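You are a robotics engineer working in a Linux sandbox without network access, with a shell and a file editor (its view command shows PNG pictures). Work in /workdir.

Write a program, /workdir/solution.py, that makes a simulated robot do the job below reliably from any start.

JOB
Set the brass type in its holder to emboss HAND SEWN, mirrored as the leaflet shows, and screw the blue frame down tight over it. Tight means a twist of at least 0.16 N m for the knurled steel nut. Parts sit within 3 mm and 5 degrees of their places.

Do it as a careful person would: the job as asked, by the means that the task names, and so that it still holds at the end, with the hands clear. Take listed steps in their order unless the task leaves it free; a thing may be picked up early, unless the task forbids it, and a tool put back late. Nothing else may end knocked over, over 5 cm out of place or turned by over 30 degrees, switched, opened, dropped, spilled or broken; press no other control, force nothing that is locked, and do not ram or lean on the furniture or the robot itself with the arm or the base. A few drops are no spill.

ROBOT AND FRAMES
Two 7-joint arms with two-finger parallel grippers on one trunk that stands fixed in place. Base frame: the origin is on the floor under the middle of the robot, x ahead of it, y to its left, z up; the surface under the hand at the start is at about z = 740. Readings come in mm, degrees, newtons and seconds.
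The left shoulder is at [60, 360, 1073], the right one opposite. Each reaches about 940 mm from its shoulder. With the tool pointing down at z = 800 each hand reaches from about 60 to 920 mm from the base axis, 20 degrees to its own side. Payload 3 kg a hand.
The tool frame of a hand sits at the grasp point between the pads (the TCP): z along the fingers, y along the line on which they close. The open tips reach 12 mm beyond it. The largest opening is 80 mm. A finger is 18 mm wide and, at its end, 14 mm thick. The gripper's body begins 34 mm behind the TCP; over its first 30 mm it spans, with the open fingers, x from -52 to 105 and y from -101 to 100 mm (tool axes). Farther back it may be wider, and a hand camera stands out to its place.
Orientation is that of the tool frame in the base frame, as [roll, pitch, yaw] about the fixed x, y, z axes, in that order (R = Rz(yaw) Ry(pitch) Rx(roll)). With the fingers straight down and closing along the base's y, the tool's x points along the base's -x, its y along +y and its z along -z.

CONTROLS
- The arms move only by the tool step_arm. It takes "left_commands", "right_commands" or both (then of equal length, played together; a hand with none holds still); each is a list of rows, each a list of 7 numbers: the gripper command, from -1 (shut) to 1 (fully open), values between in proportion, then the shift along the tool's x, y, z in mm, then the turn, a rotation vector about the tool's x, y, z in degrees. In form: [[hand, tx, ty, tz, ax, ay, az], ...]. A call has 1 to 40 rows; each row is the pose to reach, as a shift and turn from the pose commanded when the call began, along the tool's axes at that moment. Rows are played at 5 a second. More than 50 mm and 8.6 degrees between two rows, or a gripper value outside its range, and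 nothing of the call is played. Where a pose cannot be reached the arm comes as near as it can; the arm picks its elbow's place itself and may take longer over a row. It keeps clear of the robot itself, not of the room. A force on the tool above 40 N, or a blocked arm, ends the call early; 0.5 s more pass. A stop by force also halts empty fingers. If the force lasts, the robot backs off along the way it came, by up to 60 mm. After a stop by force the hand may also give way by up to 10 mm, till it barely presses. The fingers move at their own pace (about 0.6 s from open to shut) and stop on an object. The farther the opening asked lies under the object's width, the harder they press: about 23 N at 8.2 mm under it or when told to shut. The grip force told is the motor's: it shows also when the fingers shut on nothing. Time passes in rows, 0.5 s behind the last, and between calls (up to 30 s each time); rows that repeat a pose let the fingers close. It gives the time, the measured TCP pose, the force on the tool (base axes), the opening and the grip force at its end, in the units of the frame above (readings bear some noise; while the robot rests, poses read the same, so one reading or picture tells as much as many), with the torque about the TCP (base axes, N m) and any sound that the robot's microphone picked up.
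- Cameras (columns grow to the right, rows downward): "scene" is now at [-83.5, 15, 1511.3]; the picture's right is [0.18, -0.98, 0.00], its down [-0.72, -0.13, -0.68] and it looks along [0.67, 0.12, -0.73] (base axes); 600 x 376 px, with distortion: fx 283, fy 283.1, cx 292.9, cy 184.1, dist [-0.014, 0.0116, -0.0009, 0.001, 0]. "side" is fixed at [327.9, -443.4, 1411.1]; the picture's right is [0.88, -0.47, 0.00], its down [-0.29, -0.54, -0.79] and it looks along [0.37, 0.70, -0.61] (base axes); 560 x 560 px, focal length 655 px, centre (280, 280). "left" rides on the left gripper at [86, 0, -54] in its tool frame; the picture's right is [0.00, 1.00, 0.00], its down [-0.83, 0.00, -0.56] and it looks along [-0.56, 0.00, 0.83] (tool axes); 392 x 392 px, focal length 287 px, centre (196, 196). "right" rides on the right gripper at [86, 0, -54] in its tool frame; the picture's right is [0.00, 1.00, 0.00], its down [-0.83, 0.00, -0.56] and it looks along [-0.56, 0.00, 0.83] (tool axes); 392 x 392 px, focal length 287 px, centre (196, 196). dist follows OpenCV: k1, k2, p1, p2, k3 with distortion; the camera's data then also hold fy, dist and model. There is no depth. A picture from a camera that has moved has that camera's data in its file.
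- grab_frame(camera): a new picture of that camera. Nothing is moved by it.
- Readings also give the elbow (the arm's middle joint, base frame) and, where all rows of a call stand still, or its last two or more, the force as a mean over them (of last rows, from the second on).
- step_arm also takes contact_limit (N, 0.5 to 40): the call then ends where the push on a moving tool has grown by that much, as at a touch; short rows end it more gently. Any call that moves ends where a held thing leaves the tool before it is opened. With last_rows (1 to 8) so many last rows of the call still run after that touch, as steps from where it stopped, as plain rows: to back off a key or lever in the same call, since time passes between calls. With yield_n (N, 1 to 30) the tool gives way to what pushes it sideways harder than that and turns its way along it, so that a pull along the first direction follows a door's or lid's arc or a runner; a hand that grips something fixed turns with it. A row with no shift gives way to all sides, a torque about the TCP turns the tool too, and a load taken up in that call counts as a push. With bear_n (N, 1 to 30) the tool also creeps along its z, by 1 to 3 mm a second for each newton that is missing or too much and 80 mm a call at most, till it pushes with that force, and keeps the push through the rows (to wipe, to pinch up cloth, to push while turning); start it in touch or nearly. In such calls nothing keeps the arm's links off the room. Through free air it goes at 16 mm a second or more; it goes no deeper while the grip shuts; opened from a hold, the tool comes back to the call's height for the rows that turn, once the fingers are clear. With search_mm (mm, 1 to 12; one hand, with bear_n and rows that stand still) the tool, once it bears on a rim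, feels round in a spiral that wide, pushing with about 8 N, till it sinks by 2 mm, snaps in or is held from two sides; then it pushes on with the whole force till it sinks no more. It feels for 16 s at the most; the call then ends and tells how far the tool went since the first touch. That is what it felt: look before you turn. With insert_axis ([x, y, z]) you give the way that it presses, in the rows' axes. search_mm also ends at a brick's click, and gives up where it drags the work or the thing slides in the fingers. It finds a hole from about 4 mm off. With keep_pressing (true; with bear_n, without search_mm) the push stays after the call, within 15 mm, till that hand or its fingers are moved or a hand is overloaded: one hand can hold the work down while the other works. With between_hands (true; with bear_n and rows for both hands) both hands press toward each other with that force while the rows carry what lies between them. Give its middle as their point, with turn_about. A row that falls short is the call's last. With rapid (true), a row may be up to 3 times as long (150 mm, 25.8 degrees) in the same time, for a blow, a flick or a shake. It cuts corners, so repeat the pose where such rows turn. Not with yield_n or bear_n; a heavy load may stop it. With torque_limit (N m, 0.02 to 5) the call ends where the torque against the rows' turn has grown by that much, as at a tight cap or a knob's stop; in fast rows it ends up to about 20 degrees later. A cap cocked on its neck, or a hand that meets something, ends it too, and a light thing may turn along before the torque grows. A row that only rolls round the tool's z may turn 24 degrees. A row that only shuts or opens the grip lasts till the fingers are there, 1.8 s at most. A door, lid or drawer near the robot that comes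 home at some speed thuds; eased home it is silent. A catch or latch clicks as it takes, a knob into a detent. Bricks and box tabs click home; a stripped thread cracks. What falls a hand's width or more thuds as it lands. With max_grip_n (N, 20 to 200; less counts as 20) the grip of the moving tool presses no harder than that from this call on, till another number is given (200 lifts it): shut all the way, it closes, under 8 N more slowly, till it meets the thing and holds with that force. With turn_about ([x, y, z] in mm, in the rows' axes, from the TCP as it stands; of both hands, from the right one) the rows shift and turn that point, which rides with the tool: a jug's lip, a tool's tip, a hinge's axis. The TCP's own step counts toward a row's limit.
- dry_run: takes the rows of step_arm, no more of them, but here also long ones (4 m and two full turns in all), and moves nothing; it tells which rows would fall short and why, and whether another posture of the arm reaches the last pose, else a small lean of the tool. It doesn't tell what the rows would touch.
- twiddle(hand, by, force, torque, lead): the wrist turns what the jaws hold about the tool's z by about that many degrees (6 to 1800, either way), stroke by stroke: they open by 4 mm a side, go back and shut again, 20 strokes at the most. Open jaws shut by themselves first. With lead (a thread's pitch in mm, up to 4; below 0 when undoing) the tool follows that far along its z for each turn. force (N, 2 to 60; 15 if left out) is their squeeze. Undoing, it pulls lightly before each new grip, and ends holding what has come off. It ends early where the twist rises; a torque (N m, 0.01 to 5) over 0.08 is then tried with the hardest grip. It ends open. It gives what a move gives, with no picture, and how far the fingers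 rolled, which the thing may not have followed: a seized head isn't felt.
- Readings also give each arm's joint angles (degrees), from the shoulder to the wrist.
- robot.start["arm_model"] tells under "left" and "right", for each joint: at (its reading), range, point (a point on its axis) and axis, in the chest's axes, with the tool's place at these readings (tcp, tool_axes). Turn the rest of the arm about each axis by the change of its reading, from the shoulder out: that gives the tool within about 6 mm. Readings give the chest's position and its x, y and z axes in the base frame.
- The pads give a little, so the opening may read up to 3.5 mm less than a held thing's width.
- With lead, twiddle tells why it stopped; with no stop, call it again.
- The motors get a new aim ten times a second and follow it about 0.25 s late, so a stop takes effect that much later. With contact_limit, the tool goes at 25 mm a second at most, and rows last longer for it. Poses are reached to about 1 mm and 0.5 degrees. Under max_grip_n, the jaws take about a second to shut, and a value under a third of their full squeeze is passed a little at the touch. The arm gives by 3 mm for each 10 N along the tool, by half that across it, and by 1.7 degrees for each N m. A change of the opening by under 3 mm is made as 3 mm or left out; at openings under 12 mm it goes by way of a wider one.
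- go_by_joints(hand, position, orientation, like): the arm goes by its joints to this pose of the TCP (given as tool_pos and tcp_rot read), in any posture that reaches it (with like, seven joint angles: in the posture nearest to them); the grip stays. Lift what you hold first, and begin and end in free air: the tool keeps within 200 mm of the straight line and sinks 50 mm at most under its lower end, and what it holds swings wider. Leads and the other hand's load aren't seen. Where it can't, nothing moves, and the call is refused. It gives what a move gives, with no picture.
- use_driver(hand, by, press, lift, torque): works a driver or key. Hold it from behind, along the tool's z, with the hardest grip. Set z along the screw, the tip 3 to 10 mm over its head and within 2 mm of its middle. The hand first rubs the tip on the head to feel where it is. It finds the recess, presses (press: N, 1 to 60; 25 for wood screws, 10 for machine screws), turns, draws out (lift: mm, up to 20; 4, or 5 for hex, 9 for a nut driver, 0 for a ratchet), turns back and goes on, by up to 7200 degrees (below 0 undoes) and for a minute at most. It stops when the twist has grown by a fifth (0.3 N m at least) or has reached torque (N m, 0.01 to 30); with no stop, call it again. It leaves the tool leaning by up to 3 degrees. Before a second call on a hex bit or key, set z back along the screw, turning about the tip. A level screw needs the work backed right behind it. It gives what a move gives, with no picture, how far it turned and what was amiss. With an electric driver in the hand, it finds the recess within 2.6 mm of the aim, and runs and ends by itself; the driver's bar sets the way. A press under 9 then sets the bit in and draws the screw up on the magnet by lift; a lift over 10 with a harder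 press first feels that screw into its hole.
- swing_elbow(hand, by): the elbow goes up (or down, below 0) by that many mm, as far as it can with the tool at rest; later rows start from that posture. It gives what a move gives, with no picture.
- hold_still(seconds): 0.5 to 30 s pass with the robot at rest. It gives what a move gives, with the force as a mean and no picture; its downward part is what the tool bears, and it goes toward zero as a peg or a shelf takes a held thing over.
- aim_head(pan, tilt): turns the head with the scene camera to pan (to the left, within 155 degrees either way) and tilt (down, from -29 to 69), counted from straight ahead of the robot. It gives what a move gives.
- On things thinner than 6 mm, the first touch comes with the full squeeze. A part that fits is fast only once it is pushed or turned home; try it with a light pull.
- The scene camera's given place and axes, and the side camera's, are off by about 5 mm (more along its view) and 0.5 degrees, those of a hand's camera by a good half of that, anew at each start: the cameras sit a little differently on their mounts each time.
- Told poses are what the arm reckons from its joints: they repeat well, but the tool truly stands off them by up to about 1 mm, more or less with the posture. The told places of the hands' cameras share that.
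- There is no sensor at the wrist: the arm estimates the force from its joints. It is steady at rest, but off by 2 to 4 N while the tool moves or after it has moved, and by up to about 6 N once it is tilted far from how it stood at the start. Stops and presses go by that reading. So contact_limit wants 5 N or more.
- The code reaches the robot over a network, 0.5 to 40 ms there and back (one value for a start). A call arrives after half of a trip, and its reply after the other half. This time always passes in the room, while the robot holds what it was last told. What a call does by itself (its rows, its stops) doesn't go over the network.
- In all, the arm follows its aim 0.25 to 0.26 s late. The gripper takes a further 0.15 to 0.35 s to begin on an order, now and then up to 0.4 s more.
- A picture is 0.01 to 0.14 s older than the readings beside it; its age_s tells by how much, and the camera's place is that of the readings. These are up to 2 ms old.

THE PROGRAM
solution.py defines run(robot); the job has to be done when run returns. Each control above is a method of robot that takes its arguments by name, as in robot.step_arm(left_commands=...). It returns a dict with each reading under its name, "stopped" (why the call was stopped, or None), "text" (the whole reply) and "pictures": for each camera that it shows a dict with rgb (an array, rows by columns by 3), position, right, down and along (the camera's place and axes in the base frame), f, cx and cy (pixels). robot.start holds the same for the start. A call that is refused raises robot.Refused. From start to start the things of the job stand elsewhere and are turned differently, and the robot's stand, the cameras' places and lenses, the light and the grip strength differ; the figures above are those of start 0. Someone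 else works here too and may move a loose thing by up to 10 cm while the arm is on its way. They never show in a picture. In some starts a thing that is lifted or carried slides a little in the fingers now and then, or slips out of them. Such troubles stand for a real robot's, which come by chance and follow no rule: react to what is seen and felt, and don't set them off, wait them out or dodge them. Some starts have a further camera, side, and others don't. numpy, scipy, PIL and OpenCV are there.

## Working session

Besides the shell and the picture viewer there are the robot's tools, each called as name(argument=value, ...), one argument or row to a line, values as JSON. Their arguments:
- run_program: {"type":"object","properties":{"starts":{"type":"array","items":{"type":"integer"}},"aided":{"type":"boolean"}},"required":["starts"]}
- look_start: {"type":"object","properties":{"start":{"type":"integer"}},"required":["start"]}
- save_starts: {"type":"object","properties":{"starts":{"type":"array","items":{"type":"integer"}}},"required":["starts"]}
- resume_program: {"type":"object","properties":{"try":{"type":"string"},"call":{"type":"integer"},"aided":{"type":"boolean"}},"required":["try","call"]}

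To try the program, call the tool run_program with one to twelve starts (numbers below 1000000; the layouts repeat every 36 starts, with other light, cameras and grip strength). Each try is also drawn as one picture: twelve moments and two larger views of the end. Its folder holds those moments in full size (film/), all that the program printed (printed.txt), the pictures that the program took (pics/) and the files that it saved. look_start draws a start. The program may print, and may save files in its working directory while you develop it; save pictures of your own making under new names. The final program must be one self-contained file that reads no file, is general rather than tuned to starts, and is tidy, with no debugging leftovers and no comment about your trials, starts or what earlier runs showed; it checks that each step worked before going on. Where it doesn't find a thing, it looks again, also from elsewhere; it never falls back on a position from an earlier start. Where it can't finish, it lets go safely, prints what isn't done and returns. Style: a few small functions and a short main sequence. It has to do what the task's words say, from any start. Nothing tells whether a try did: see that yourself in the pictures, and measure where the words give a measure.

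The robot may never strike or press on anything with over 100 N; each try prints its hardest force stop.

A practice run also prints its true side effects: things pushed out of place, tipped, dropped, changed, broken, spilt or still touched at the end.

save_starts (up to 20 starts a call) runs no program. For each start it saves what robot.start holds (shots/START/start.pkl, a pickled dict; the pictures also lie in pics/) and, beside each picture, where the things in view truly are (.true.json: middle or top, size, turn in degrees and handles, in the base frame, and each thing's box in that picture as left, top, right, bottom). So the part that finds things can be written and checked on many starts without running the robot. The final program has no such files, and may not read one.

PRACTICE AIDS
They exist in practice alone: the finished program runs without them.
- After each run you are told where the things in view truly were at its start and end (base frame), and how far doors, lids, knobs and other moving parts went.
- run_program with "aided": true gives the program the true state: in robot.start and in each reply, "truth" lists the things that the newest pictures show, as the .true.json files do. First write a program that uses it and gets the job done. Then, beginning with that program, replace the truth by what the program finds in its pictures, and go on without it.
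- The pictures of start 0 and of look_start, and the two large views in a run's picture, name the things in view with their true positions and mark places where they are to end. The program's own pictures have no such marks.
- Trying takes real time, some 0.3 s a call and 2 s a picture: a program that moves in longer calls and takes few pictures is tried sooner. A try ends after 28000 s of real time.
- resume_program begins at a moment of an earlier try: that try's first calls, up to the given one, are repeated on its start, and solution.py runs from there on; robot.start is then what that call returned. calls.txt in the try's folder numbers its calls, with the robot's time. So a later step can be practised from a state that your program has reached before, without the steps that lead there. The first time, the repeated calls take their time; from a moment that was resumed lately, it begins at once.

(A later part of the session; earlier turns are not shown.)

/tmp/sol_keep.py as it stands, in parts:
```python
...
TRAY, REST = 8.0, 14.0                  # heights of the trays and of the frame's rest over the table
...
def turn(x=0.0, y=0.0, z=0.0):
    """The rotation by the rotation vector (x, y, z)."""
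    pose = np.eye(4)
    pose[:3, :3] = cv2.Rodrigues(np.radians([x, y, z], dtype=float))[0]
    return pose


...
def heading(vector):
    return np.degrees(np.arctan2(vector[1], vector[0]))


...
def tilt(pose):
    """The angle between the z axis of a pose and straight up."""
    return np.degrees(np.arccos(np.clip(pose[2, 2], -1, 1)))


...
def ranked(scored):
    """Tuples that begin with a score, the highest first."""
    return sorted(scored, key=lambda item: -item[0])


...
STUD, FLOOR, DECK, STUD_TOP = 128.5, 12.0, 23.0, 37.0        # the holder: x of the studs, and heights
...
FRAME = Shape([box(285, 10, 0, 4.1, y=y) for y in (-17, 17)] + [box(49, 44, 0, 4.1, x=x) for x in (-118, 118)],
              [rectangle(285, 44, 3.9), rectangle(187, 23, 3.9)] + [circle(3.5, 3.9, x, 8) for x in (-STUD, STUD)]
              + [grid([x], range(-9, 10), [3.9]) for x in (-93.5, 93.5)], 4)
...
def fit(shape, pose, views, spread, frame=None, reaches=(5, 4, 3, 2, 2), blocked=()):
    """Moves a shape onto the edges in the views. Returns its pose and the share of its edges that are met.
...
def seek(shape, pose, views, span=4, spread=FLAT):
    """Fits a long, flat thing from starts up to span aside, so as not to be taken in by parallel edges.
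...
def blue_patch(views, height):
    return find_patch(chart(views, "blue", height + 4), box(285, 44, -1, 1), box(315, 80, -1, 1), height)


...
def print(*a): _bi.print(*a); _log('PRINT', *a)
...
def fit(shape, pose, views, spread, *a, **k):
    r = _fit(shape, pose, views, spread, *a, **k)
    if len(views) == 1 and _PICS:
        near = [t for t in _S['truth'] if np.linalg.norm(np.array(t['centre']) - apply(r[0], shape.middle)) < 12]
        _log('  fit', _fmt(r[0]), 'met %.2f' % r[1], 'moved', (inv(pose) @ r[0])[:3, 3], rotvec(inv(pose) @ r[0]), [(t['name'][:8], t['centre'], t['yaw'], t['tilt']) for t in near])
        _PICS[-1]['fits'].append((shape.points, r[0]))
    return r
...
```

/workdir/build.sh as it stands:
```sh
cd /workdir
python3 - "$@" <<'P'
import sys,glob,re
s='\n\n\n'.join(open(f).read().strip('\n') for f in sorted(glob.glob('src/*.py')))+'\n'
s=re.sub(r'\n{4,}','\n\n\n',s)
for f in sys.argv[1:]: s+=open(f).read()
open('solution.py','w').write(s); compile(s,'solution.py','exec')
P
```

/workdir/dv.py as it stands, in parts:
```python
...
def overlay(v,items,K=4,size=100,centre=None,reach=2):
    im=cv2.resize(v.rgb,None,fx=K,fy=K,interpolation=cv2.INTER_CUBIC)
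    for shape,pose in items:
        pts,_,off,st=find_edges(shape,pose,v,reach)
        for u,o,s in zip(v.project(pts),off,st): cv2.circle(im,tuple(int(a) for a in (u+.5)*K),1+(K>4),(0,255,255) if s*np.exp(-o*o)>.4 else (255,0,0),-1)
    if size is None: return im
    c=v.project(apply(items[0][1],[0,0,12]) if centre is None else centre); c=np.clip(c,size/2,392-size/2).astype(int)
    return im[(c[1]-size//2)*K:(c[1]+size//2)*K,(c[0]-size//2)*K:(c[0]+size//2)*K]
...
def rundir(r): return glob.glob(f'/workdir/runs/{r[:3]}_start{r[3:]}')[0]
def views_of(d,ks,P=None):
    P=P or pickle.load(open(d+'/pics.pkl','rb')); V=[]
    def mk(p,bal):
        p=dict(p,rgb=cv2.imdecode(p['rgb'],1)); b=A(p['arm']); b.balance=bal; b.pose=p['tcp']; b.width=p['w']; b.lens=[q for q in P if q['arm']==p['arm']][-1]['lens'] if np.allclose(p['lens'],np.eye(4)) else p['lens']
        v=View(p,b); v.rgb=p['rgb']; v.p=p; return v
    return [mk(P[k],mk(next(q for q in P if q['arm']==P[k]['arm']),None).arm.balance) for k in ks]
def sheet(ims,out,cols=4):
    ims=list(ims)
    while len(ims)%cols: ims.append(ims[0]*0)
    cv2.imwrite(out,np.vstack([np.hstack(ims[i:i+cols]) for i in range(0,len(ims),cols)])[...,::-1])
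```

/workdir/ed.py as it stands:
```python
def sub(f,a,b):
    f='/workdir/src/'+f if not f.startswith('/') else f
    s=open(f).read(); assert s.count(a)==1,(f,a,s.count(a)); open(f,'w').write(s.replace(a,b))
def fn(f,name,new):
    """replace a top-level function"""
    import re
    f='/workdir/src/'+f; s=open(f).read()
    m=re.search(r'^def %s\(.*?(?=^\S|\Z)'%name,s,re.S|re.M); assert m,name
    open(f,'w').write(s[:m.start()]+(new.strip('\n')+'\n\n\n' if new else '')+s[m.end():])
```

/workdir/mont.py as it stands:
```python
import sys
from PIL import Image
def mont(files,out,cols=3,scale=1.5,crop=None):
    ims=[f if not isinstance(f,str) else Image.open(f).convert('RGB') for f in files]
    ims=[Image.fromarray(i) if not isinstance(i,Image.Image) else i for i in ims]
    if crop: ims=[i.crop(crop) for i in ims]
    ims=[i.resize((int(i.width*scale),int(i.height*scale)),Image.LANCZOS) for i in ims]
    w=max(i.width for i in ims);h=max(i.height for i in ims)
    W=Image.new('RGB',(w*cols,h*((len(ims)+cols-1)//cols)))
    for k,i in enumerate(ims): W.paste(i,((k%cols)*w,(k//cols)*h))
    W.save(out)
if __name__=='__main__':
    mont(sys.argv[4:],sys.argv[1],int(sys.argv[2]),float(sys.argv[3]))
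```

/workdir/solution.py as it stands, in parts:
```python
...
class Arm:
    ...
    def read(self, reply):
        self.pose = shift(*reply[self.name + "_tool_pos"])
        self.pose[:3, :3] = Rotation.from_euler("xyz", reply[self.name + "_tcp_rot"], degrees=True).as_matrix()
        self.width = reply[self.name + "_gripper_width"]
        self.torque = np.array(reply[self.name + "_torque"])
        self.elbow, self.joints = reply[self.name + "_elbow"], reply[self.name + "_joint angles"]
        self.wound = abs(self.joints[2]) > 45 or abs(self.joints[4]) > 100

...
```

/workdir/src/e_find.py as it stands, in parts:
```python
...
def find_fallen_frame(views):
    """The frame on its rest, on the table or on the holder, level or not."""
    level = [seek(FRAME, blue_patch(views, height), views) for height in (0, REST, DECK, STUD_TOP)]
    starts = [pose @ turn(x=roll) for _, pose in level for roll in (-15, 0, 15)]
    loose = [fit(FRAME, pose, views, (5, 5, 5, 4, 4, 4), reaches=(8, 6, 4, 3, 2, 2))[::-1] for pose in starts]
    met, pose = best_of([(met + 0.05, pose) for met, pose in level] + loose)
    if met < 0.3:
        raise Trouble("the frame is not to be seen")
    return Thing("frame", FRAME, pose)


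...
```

```bash
cd /workdir; export OMP_NUM_THREADS=1 OPENBLAS_NUM_THREADS=1; sed -n 30,60p dv.py | cut -c1-200; grep -l "find_fallen_frame" runs/0[1-3]*/log.txt; grep -h "find_fallen_frame ->" runs/0[1-3]*/log.txt | cut -c1-100; grep -n "def seek" -A14 src/*.py; grep -n "def blue_patch" -A8 src/*.py
```

```text
    P=pickle.load(open(d+'/pics.pkl','rb')); arms={n:A(n) for n in('left','right')}; V=[]
    for p in P:
        p['rgb']=cv2.imdecode(p['rgb'],1)
        a=arms[p['arm']]; b=A(a.name); b.balance=a.balance; b.pose=p['tcp']; b.width=p['w']; b.lens=P[-1]['lens'] if P[-1]['arm']==p['arm'] else p['lens']
        v=View(p,b); a.balance=b.balance; v.rgb=p['rgb']; v.p=p; V.append(v)
    return V
def showfits(v,K=4,size=None,centre=None):
    im=cv2.resize(v.rgb,None,fx=K,fy=K,interpolation=cv2.INTER_CUBIC)
    for pts,pose in v.p['fits']:
        for u in v.project(apply(pose,pts)): cv2.circle(im,tuple(int(a) for a in (u+.5)*K),1,(255,0,0),-1)
    if size is None: return im
    c=v.project(np.array(centre,float)); c=np.clip(c,size/2,392-size/2).astype(int)
    return im[(c[1]-size//2)*K:(c[1]+size//2)*K,(c[0]-size//2)*K:(c[0]+size//2)*K]
def rundir(r): return glob.glob(f'/workdir/runs/{r[:3]}_start{r[3:]}')[0]
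def views_of(d,ks,P=None):
    P=P or pickle.load(open(d+'/pics.pkl','rb')); V=[]
    def mk(p,bal):
        p=dict(p,rgb=cv2.imdecode(p['rgb'],1)); b=A(p['arm']); b.balance=bal; b.pose=p['tcp']; b.width=p['w']; b.lens=[q for q in P if q['arm']==p['arm']][-1]['lens'] if np.allclose(p['lens'],np.eye(4
        v=View(p,b); v.rgb=p['rgb']; v.p=p; return v
    return [mk(P[k],mk(next(q for q in P if q['arm']==P[k]['arm']),None).arm.balance) for k in ks]
def sheet(ims,out,cols=4):
    ims=list(ims)
    while len(ims)%cols: ims.append(ims[0]*0)
    cv2.imwrite(out,np.vstack([np.hstack(ims[i:i+cols]) for i in range(0,len(ims),cols)])[...,::-1])
runs/025_start232/log.txt
runs/025_start235/log.txt
runs/025_start238/log.txt
runs/025_start239/log.txt
runs/025_start240/log.txt
runs/025_start242/log.txt
runs/032_start256/log.txt
runs/034_start269/log.txt
runs/037_start269/log.txt
 654.5 #372   find_fallen_frame -> frame<[595.4 161.3  14. ] y-95.1 t0.0>
1041.0 #584   find_fallen_frame -> frame<[592.7 148.5  14. ] y-90.9 t0.0>
 871.6 #506   find_fallen_frame -> frame<[503.9 102.1  14. ] y-87.9 t0.0>
 831.1 #460   find_fallen_frame -> frame<[555.6 208.9  14. ] y-98.8 t0.0>
 838.6 #484   find_fallen_frame -> frame<[515.8 151.1  14. ] y-82.9 t0.0>
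1197.1 #665   find_fallen_frame -> frame<[491.9  87.7  14. ] y-90.6 t0.0>
 975.9 #592   find_fallen_frame -> frame<[617.3 147.6  14. ] y-86.3 t0.0>
 988.7 #600   find_fallen_frame -> frame<[616.1 148.2  14. ] y-86.4 t0.0>
 999.1 #607   find_fallen_frame -> frame<[617.  148.7  14. ] y-86.4 t0.0>
1008.5 #614   find_fallen_frame -> frame<[617.3 147.9  14. ] y-86.3 t0.0>
1019.1 #621   find_fallen_frame -> frame<[616.4 148.7  14. ] y-86.4 t0.0>
1030.4 #628   find_fallen_frame -> frame<[617.4 147.6  14. ] y-86.4 t0.0>
1043.2 #636   find_fallen_frame -> frame<[616.  148.1  14. ] y-86.4 t0.0>
1053.6 #643   find_fallen_frame -> frame<[617.  148.4  14. ] y-86.3 t0.0>
1063.0 #650   find_fallen_frame -> frame<[617.2 147.9  14. ] y-86.3 t0.0>
1078.8 #659   find_fallen_frame -> frame<[616.5 148.8  14. ] y-86.4 t0.0>
1090.3 #666   find_fallen_frame -> frame<[617.5 147.5  14. ] y-86.3 t0.0>
1103.0 #674   find_fallen_frame -> frame<[616.2 148.2  14. ] y-86.3 t0.0>
1113.7 #681   find_fallen_frame -> frame<[617.  148.5  14. ] y-86.4 t0.0>
1123.2 #688   find_fallen_frame -> frame<[617.4 147.9  14. ] y-86.3 t0.0>
1134.0 #695   find_fallen_frame -> frame<[616.3 148.5  14. ] y-86.4 t0.0>
1145.5 #702   find_fallen_frame -> frame<[617.3 147.5  14. ] y-86.4 t0.0>
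1158.5 #710   find_fallen_frame -> frame<[615.8 148.1  14. ] y-86.4 t0.0>
1177.5 #719   find_fallen_frame -> frame<[617.  148.3  14. ] y-86.4 t0.0>
1187.0 #726   find_fallen_frame -> frame<[617.4 147.9  14. ] y-86.3 t0.0>
1197.7 #733   find_fallen_frame -> frame<[616.2 148.6  14. ] y-86.4 t0.0>
1209.2 #740   find_fallen_frame -> frame<[617.3 147.7  14. ] y-86.4 t0.0>
1222.4 #748   find_fallen_frame -> frame<[616.1 148.3  14. ] y-86.4 t0.0>
1232.7 #755   find_fallen_frame -> frame<[617.2 148.6  14. ] y-86.4 t0.0>
 741.7 #437   find_fallen_frame -> frame<[593.1 164.5  14. ] y-85.9 t0.0>
 679.9 #7   find_fallen_frame -> frame<[727.2 152.4  25. ] y-91.0 t9.8>
 704.2 #19   find_fallen_frame -> frame<[727.2 152.1  23.5] y-90.8 t5.2>
src/c_shapes.py:139:def seek(shape, pose, views, span=4, spread=FLAT):
src/c_shapes.py-140-    """Fits a long, flat thing from starts up to span aside, so as not to be taken in by parallel edges.
src/c_shapes.py-141-
src/c_shapes.py-142-    Returns its match and pose.
src/c_shapes.py-143-    """
src/c_shapes.py-144-    starts = [pose @ shift(x, y) for x, y in grid(np.arange(-span - 2, span + 3, 6), np.arange(-span, span + 1, 4))]
src/c_shapes.py-145-    return best_of(fit(shape, start, views, spread, reaches=(7, 6, 4, 3, 2))[::-1] for start in starts)
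src/c_shapes.py-146-
src/c_shapes.py-147-
src/c_shapes.py-148-def calibrate(arms, thing, views):
src/c_shapes.py-149-    """Finds how the cameras truly sit on the hands, from a flat thing seen from several sides.
src/c_shapes.py-150-
src/c_shapes.py-151-    The thing is first fitted to each view singly. Returns the share of its edges that are then met in all.
src/c_shapes.py-152-    """
src/c_shapes.py-153-    spread = np.r_[np.tile([4, 4, 4, 0.4, 0.4, 0.4], len(arms)), FLAT]
src/e_find.py:60:def blue_patch(views, height):
src/e_find.py-61-    return find_patch(chart(views, "blue", height + 4), box(285, 44, -1, 1), box(315, 80, -1, 1), height)
src/e_find.py-62-
src/e_find.py-63-
src/e_find.py-64-def find_frame(views):
src/e_find.py-65-    return settle("frame", FRAME, blue_patch(views, REST), views)
src/e_find.py-66-
src/e_find.py-67-
src/e_find.py-68-def find_fallen_frame(views):
```

```bash
cd /workdir; export OMP_NUM_THREADS=1 OPENBLAS_NUM_THREADS=1; grep -n "pic \|find_fallen\|fit <" runs/037_start269/log.txt | cut -c1-170; cat > t41.py <<'E'
from dv import *
d=rundir('037269')
for ks in ([0,1],[3,4]):
    views=views_of(d,ks)
    level = [seek(FRAME, blue_patch(views, height), views) for height in (0, REST, DECK, STUD_TOP)]
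    for m,p in level: print('level',round(m,2),p[:3,3],heading(p[:,0]))
    starts = [pose @ turn(x=roll) for _, pose in level for roll in (-15, 0, 15)]
    loose = [fit(FRAME, pose, views, (5, 5, 5, 4, 4, 4), reaches=(8, 6, 4, 3, 2, 2))[::-1] for pose in starts]
    for m,p in ranked(loose)[:3]: print('loose',round(m,2),p[:3,3],tilt(p))
    ims=[overlay(v,[(FRAME,level[2][1])],K=2,size=None) for v in views]
sheet(ims,'v39.png',2)
E
python3 t41.py
```

```text
9: 677.8 #5    pic 0
11: 679.9 #7    pic 1
13: 679.9 #7   find_fallen_frame ( )
14: 679.9 #7   find_fallen_frame -> frame<[727.2 152.4  25. ] y-91.0 t9.8>
18: 685.9 #10    pic 2
19: 685.9 #10      fit <[727.1 152.2  25. ] y-91.0 t9.8> met 0.68 moved [ 0.2 -0.1  0. ] [-0. -0. -0.] [('blank sp', [726.0, 152.0, 765.0], -91.0, 0), ('blue cla', [726.0
30: 702.0 #17    pic 3
32: 704.2 #19    pic 4
34: 704.2 #19   find_fallen_frame ( )
35: 704.2 #19   find_fallen_frame -> frame<[727.2 152.1  23.5] y-90.8 t5.2>
39: 711.7 #22    pic 5
40: 711.7 #22      fit <[725.8 149.1  23.5] y-90.8 t5.2> met 0.68 moved [ 3.  -1.3  0.1] [ 0. -0. -0.] [('blank sp', [726.0, 152.0, 765.0], -91.0, 0), ('blue cla', [726.0
45: 722.4 #26    pic 6
47: 722.4 #26       fit <[657.3 152.4  72. ] y-91.0 t0.5> met 0.52 moved [ 0.1  0.4 -0.4] [ 0.1 -0.2 -0.2] [('blue cla', [657.0, 156.0, 812.0], -91.0, 1)]
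48: 722.4 #26       fit <[657.4 153.9  72. ] y-91.0 t0.5> met 0.51 moved [ 0.1  0.4 -0.3] [ 0.1 -0.2 -0.2] [('blue cla', [657.0, 156.0, 812.0], -91.0, 1)]
49: 722.4 #26       fit <[657.4 155.4  72. ] y-91.0 t0.5> met 0.51 moved [ 0.1  0.4 -0.4] [ 0.1 -0.2 -0.2] [('blue cla', [657.0, 156.0, 812.0], -91.0, 1)]
50: 722.4 #26       fit <[657.1 151.1  70.2] y-90.9 t0.8> met 0.73 moved [-4.2  0.1  3.3] [-0.  19.5 -0.1] [('blue cla', [657.0, 156.0, 812.0], -91.0, 1)]
51: 722.4 #26       fit <[657.1 150.7  70.2] y-90.9 t0.8> met 0.74 moved [ 0.2  0.2 -2.2] [-0.1 -0.5 -0.1] [('blue cla', [657.0, 156.0, 812.0], -91.0, 1)]
52: 722.4 #26       fit <[656.9 153.1  77.4] y-91.4 t19.3> met 0.27 moved [ 1.3 -0.1  0.2] [-0.1 -0.4 -0.5] [('blue cla', [657.0, 156.0, 812.0], -91.0, 1)]
53: 722.4 #26       fit <[656.8 152.2  68.9] y-90.6 t1.9> met 0.52 moved [-4.3 -0.1  6.3] [ 0.  18.4  0.2] [('blue cla', [657.0, 156.0, 812.0], -91.0, 1)]
54: 722.4 #26       fit <[657.1 150.9  70.1] y-90.9 t0.7> met 0.74 moved [0.1 0.2 1.7] [-0.1 -0.4 -0.1] [('blue cla', [657.0, 156.0, 812.0], -91.0, 1)]
55: 722.4 #26       fit <[656.6 151.7  73.3] y-91.5 t20.1> met 0.26 moved [ 2.6 -0.3  0.5] [-0.4  0.4 -0.7] [('blue cla', [657.0, 156.0, 812.0], -91.0, 1)]
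56: 722.4 #26       fit <[656.1 145.9  60.1] y-89.7 t14.2> met 0.28 moved [-0.1 -0.7 -0.4] [-0.3  6.1  1.1] []
57: 722.4 #26       fit <[657.3 163.4  69.5] y-90.8 t0.1> met 0.69 moved [-12.4   0.2   5.2] [ 0.   0.2 -0. ] [('blue cla', [657.0, 156.0, 812.0], -91.0, 1)]
58: 722.4 #26       fit <[656.2 140.6  65.9] y-91.4 t19.4> met 0.25 moved [14.2 -0.6  1.1] [-0.5 -0.3 -0.6] []
59: 722.4 #26       fit <[657.1 153.8  70.2] y-90.9 t0.9> met 0.73 moved [-3.9  0.2  3.2] [-0.  19.4 -0.1] [('blue cla', [657.0, 156.0, 812.0], -91.0, 1)]
60: 722.4 #26       fit <[657.1 153.7  70.2] y-90.9 t0.8> met 0.73 moved [ 0.3  0.2 -2.2] [-0.1 -0.5 -0.1] [('blue cla', [657.0, 156.0, 812.0], -91.0, 1)]
61: 722.4 #26       fit <[657.  155.5  78. ] y-91.5 t18.9> met 0.29 moved [1.6 0.  0.9] [-0.1 -0.8 -0.7] [('blue cla', [657.0, 156.0, 812.0], -91.0, 1)]
62: 722.4 #26       fit <[656.9 155.   69.2] y-90.7 t1.8> met 0.53 moved [-4.  -0.1  6.5] [-0.  18.5  0.1] [('blue cla', [657.0, 156.0, 812.0], -91.0, 1)]
63: 722.4 #26       fit <[657.2 153.9  70. ] y-90.9 t0.7> met 0.74 moved [0.1 0.2 1.7] [-0.1 -0.4 -0.1] [('blue cla', [657.0, 156.0, 812.0], -91.0, 1)]
64: 722.4 #26       fit <[656.4 154.2  73.5] y-91.4 t19.5> met 0.23 moved [ 3.1 -0.5  0.9] [-0.5 -0.2 -0.5] [('blue cla', [657.0, 156.0, 812.0], -91.0, 1)]
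65: 722.4 #26       fit <[656.  147.8  60. ] y-89.7 t15.5> met 0.25 moved [ 0.9 -0.9 -0.9] [-0.3  4.8  1. ] []
66: 722.4 #26       fit <[657.4 164.4  69.6] y-90.8 t0.3> met 0.71 moved [-10.4   0.2   5.3] [-0.  0. -0.] [('blue cla', [657.0, 156.0, 812.0], -91.0, 1)]
67: 722.4 #26       fit <[656.5 150.7  69.9] y-91.5 t18.7> met 0.25 moved [ 6.1 -0.5  2.4] [-0.5 -1.  -0.7] [('blue cla', [657.0, 156.0, 812.0], -91.0, 1)]
68: 722.4 #26       fit <[657.2 156.7  70.1] y-90.9 t0.9> met 0.74 moved [-3.9  0.2  3.2] [-0.  19.4 -0.1] [('blue cla', [657.0, 156.0, 812.0], -91.0, 1)]
69: 722.4 #26       fit <[657.2 156.7  70.1] y-90.9 t0.9> met 0.75 moved [ 0.3  0.2 -2.2] [-0.1 -0.6 -0.1] [('blue cla', [657.0, 156.0, 812.0], -91.0, 1)]
70: 722.4 #26       fit <[657.1 157.6  77.1] y-91.6 t20.3> met 0.28 moved [2.8 0.  0.4] [-0.3  0.6 -0.7] [('blue cla', [657.0, 156.0, 812.0], -91.0, 1)]
71: 722.4 #26       fit <[657.2 158.1  70. ] y-90.9 t0.8> met 0.74 moved [-3.8  0.2  7.3] [-0.  19.5 -0.1] [('blue cla', [657.0, 156.0, 812.0], -91.0, 1)]
72: 722.4 #26       fit <[657.2 156.8  70.1] y-90.9 t0.9> met 0.74 moved [0.1 0.2 1.7] [-0.1 -0.6 -0.1] [('blue cla', [657.0, 156.0, 812.0], -91.0, 1)]
73: 722.4 #26       fit <[656.6 155.2  73. ] y-91.4 t19.0> met 0.24 moved [ 5.  -0.4  1.2] [-0.4 -0.7 -0.6] [('blue cla', [657.0, 156.0, 812.0], -91.0, 1)]
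74: 722.4 #26       fit <[656.9 159.3  68. ] y-90.7 t2.5> met 0.46 moved [-4.3 -0.1  9.5] [ 0.  17.8  0.1] [('blue cla', [657.0, 156.0, 812.0], -91.0, 1)]
75: 722.4 #26       fit <[657.4 164.9  69.7] y-90.8 t0.3> met 0.73 moved [-7.9  0.2  5.4] [-0. -0. -0.] [('blue cla', [657.0, 156.0, 812.0], -91.0, 1)]
76: 722.4 #26       fit <[656.5 157.1  70.6] y-91.4 t19.0> met 0.22 moved [ 2.8 -0.6  2. ] [-0.4 -0.7 -0.6] [('blue cla', [657.0, 156.0, 812.0], -91.0, 1)]
80: 724.0 #28   pic 7
81: 724.0 #28     fit <[725.7 152.7  -0. ] y-90.8 t0.0> met 0.53 moved [ 0.  -1.2 -0. ] [-0. -0.  0.] [('type hol', [774.0, 152.0, 758.0], -91.0, 0)]
82: 724.0 #28     fit <[726.1 152.7  -0. ] y-91.1 t0.0> met 0.59 moved [ 0.  -0.9  0. ] [-0.  -0.  -0.3] [('type hol', [774.0, 152.0, 758.0], -91.0, 0)]
91: 732.5 #34    pic 8
92: 732.5 #34      fit <[726.4 152.9  23.2] y-91.4 t0.1> met 0.76 moved [-0.2  0.3  0.2] [ 0.  -0.1 -0.2] [('blank sp', [726.0, 152.0, 765.0], -91.0, 0), ('blue cla', [72
level 0.45 [737.14 137.4  740.  ] -90.61356566090556
level 0.54 [730.07 150.82 754.  ] -91.34928894567052
level 0.65 [726.82 151.84 763.  ] -91.37954426305558
level 0.57 [722.62 159.68 777.  ] -91.2871499685048
loose 0.73 [727.2  152.4  764.99] 9.757975260695428
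loose 0.72 [726.97 152.45 765.11] 6.9823118325863
loose 0.69 [726.35 152.44 764.78] 3.303755416307634
level 0.52 [735.3  152.75 740.  ] -90.84879206519832
level 0.49 [724.12 152.   754.  ] -90.82081165317112
level 0.66 [725.75 152.14 763.  ] -90.78833348118799
level 0.47 [713.41 152.63 777.  ] -90.7327398344379
loose 0.71 [727.18 152.06 763.46] 5.161244800525015
loose 0.71 [727.13 152.07 763.26] 4.164714179755104
loose 0.71 [725.48 152.02 763.32] 0.768102478748617
```

```bash
cd /workdir; python3 - <<'E'
from ed import *
sub('e_find.py','(met + 0.05, pose) for met, pose in level','(met + 0.1, pose) for met, pose in level')
E
bash build.sh hooks.py; python3 -c "import ast;ast.parse(open('solution.py').read())"; cp -r src src_bak_042
```

```text
(no output)
```

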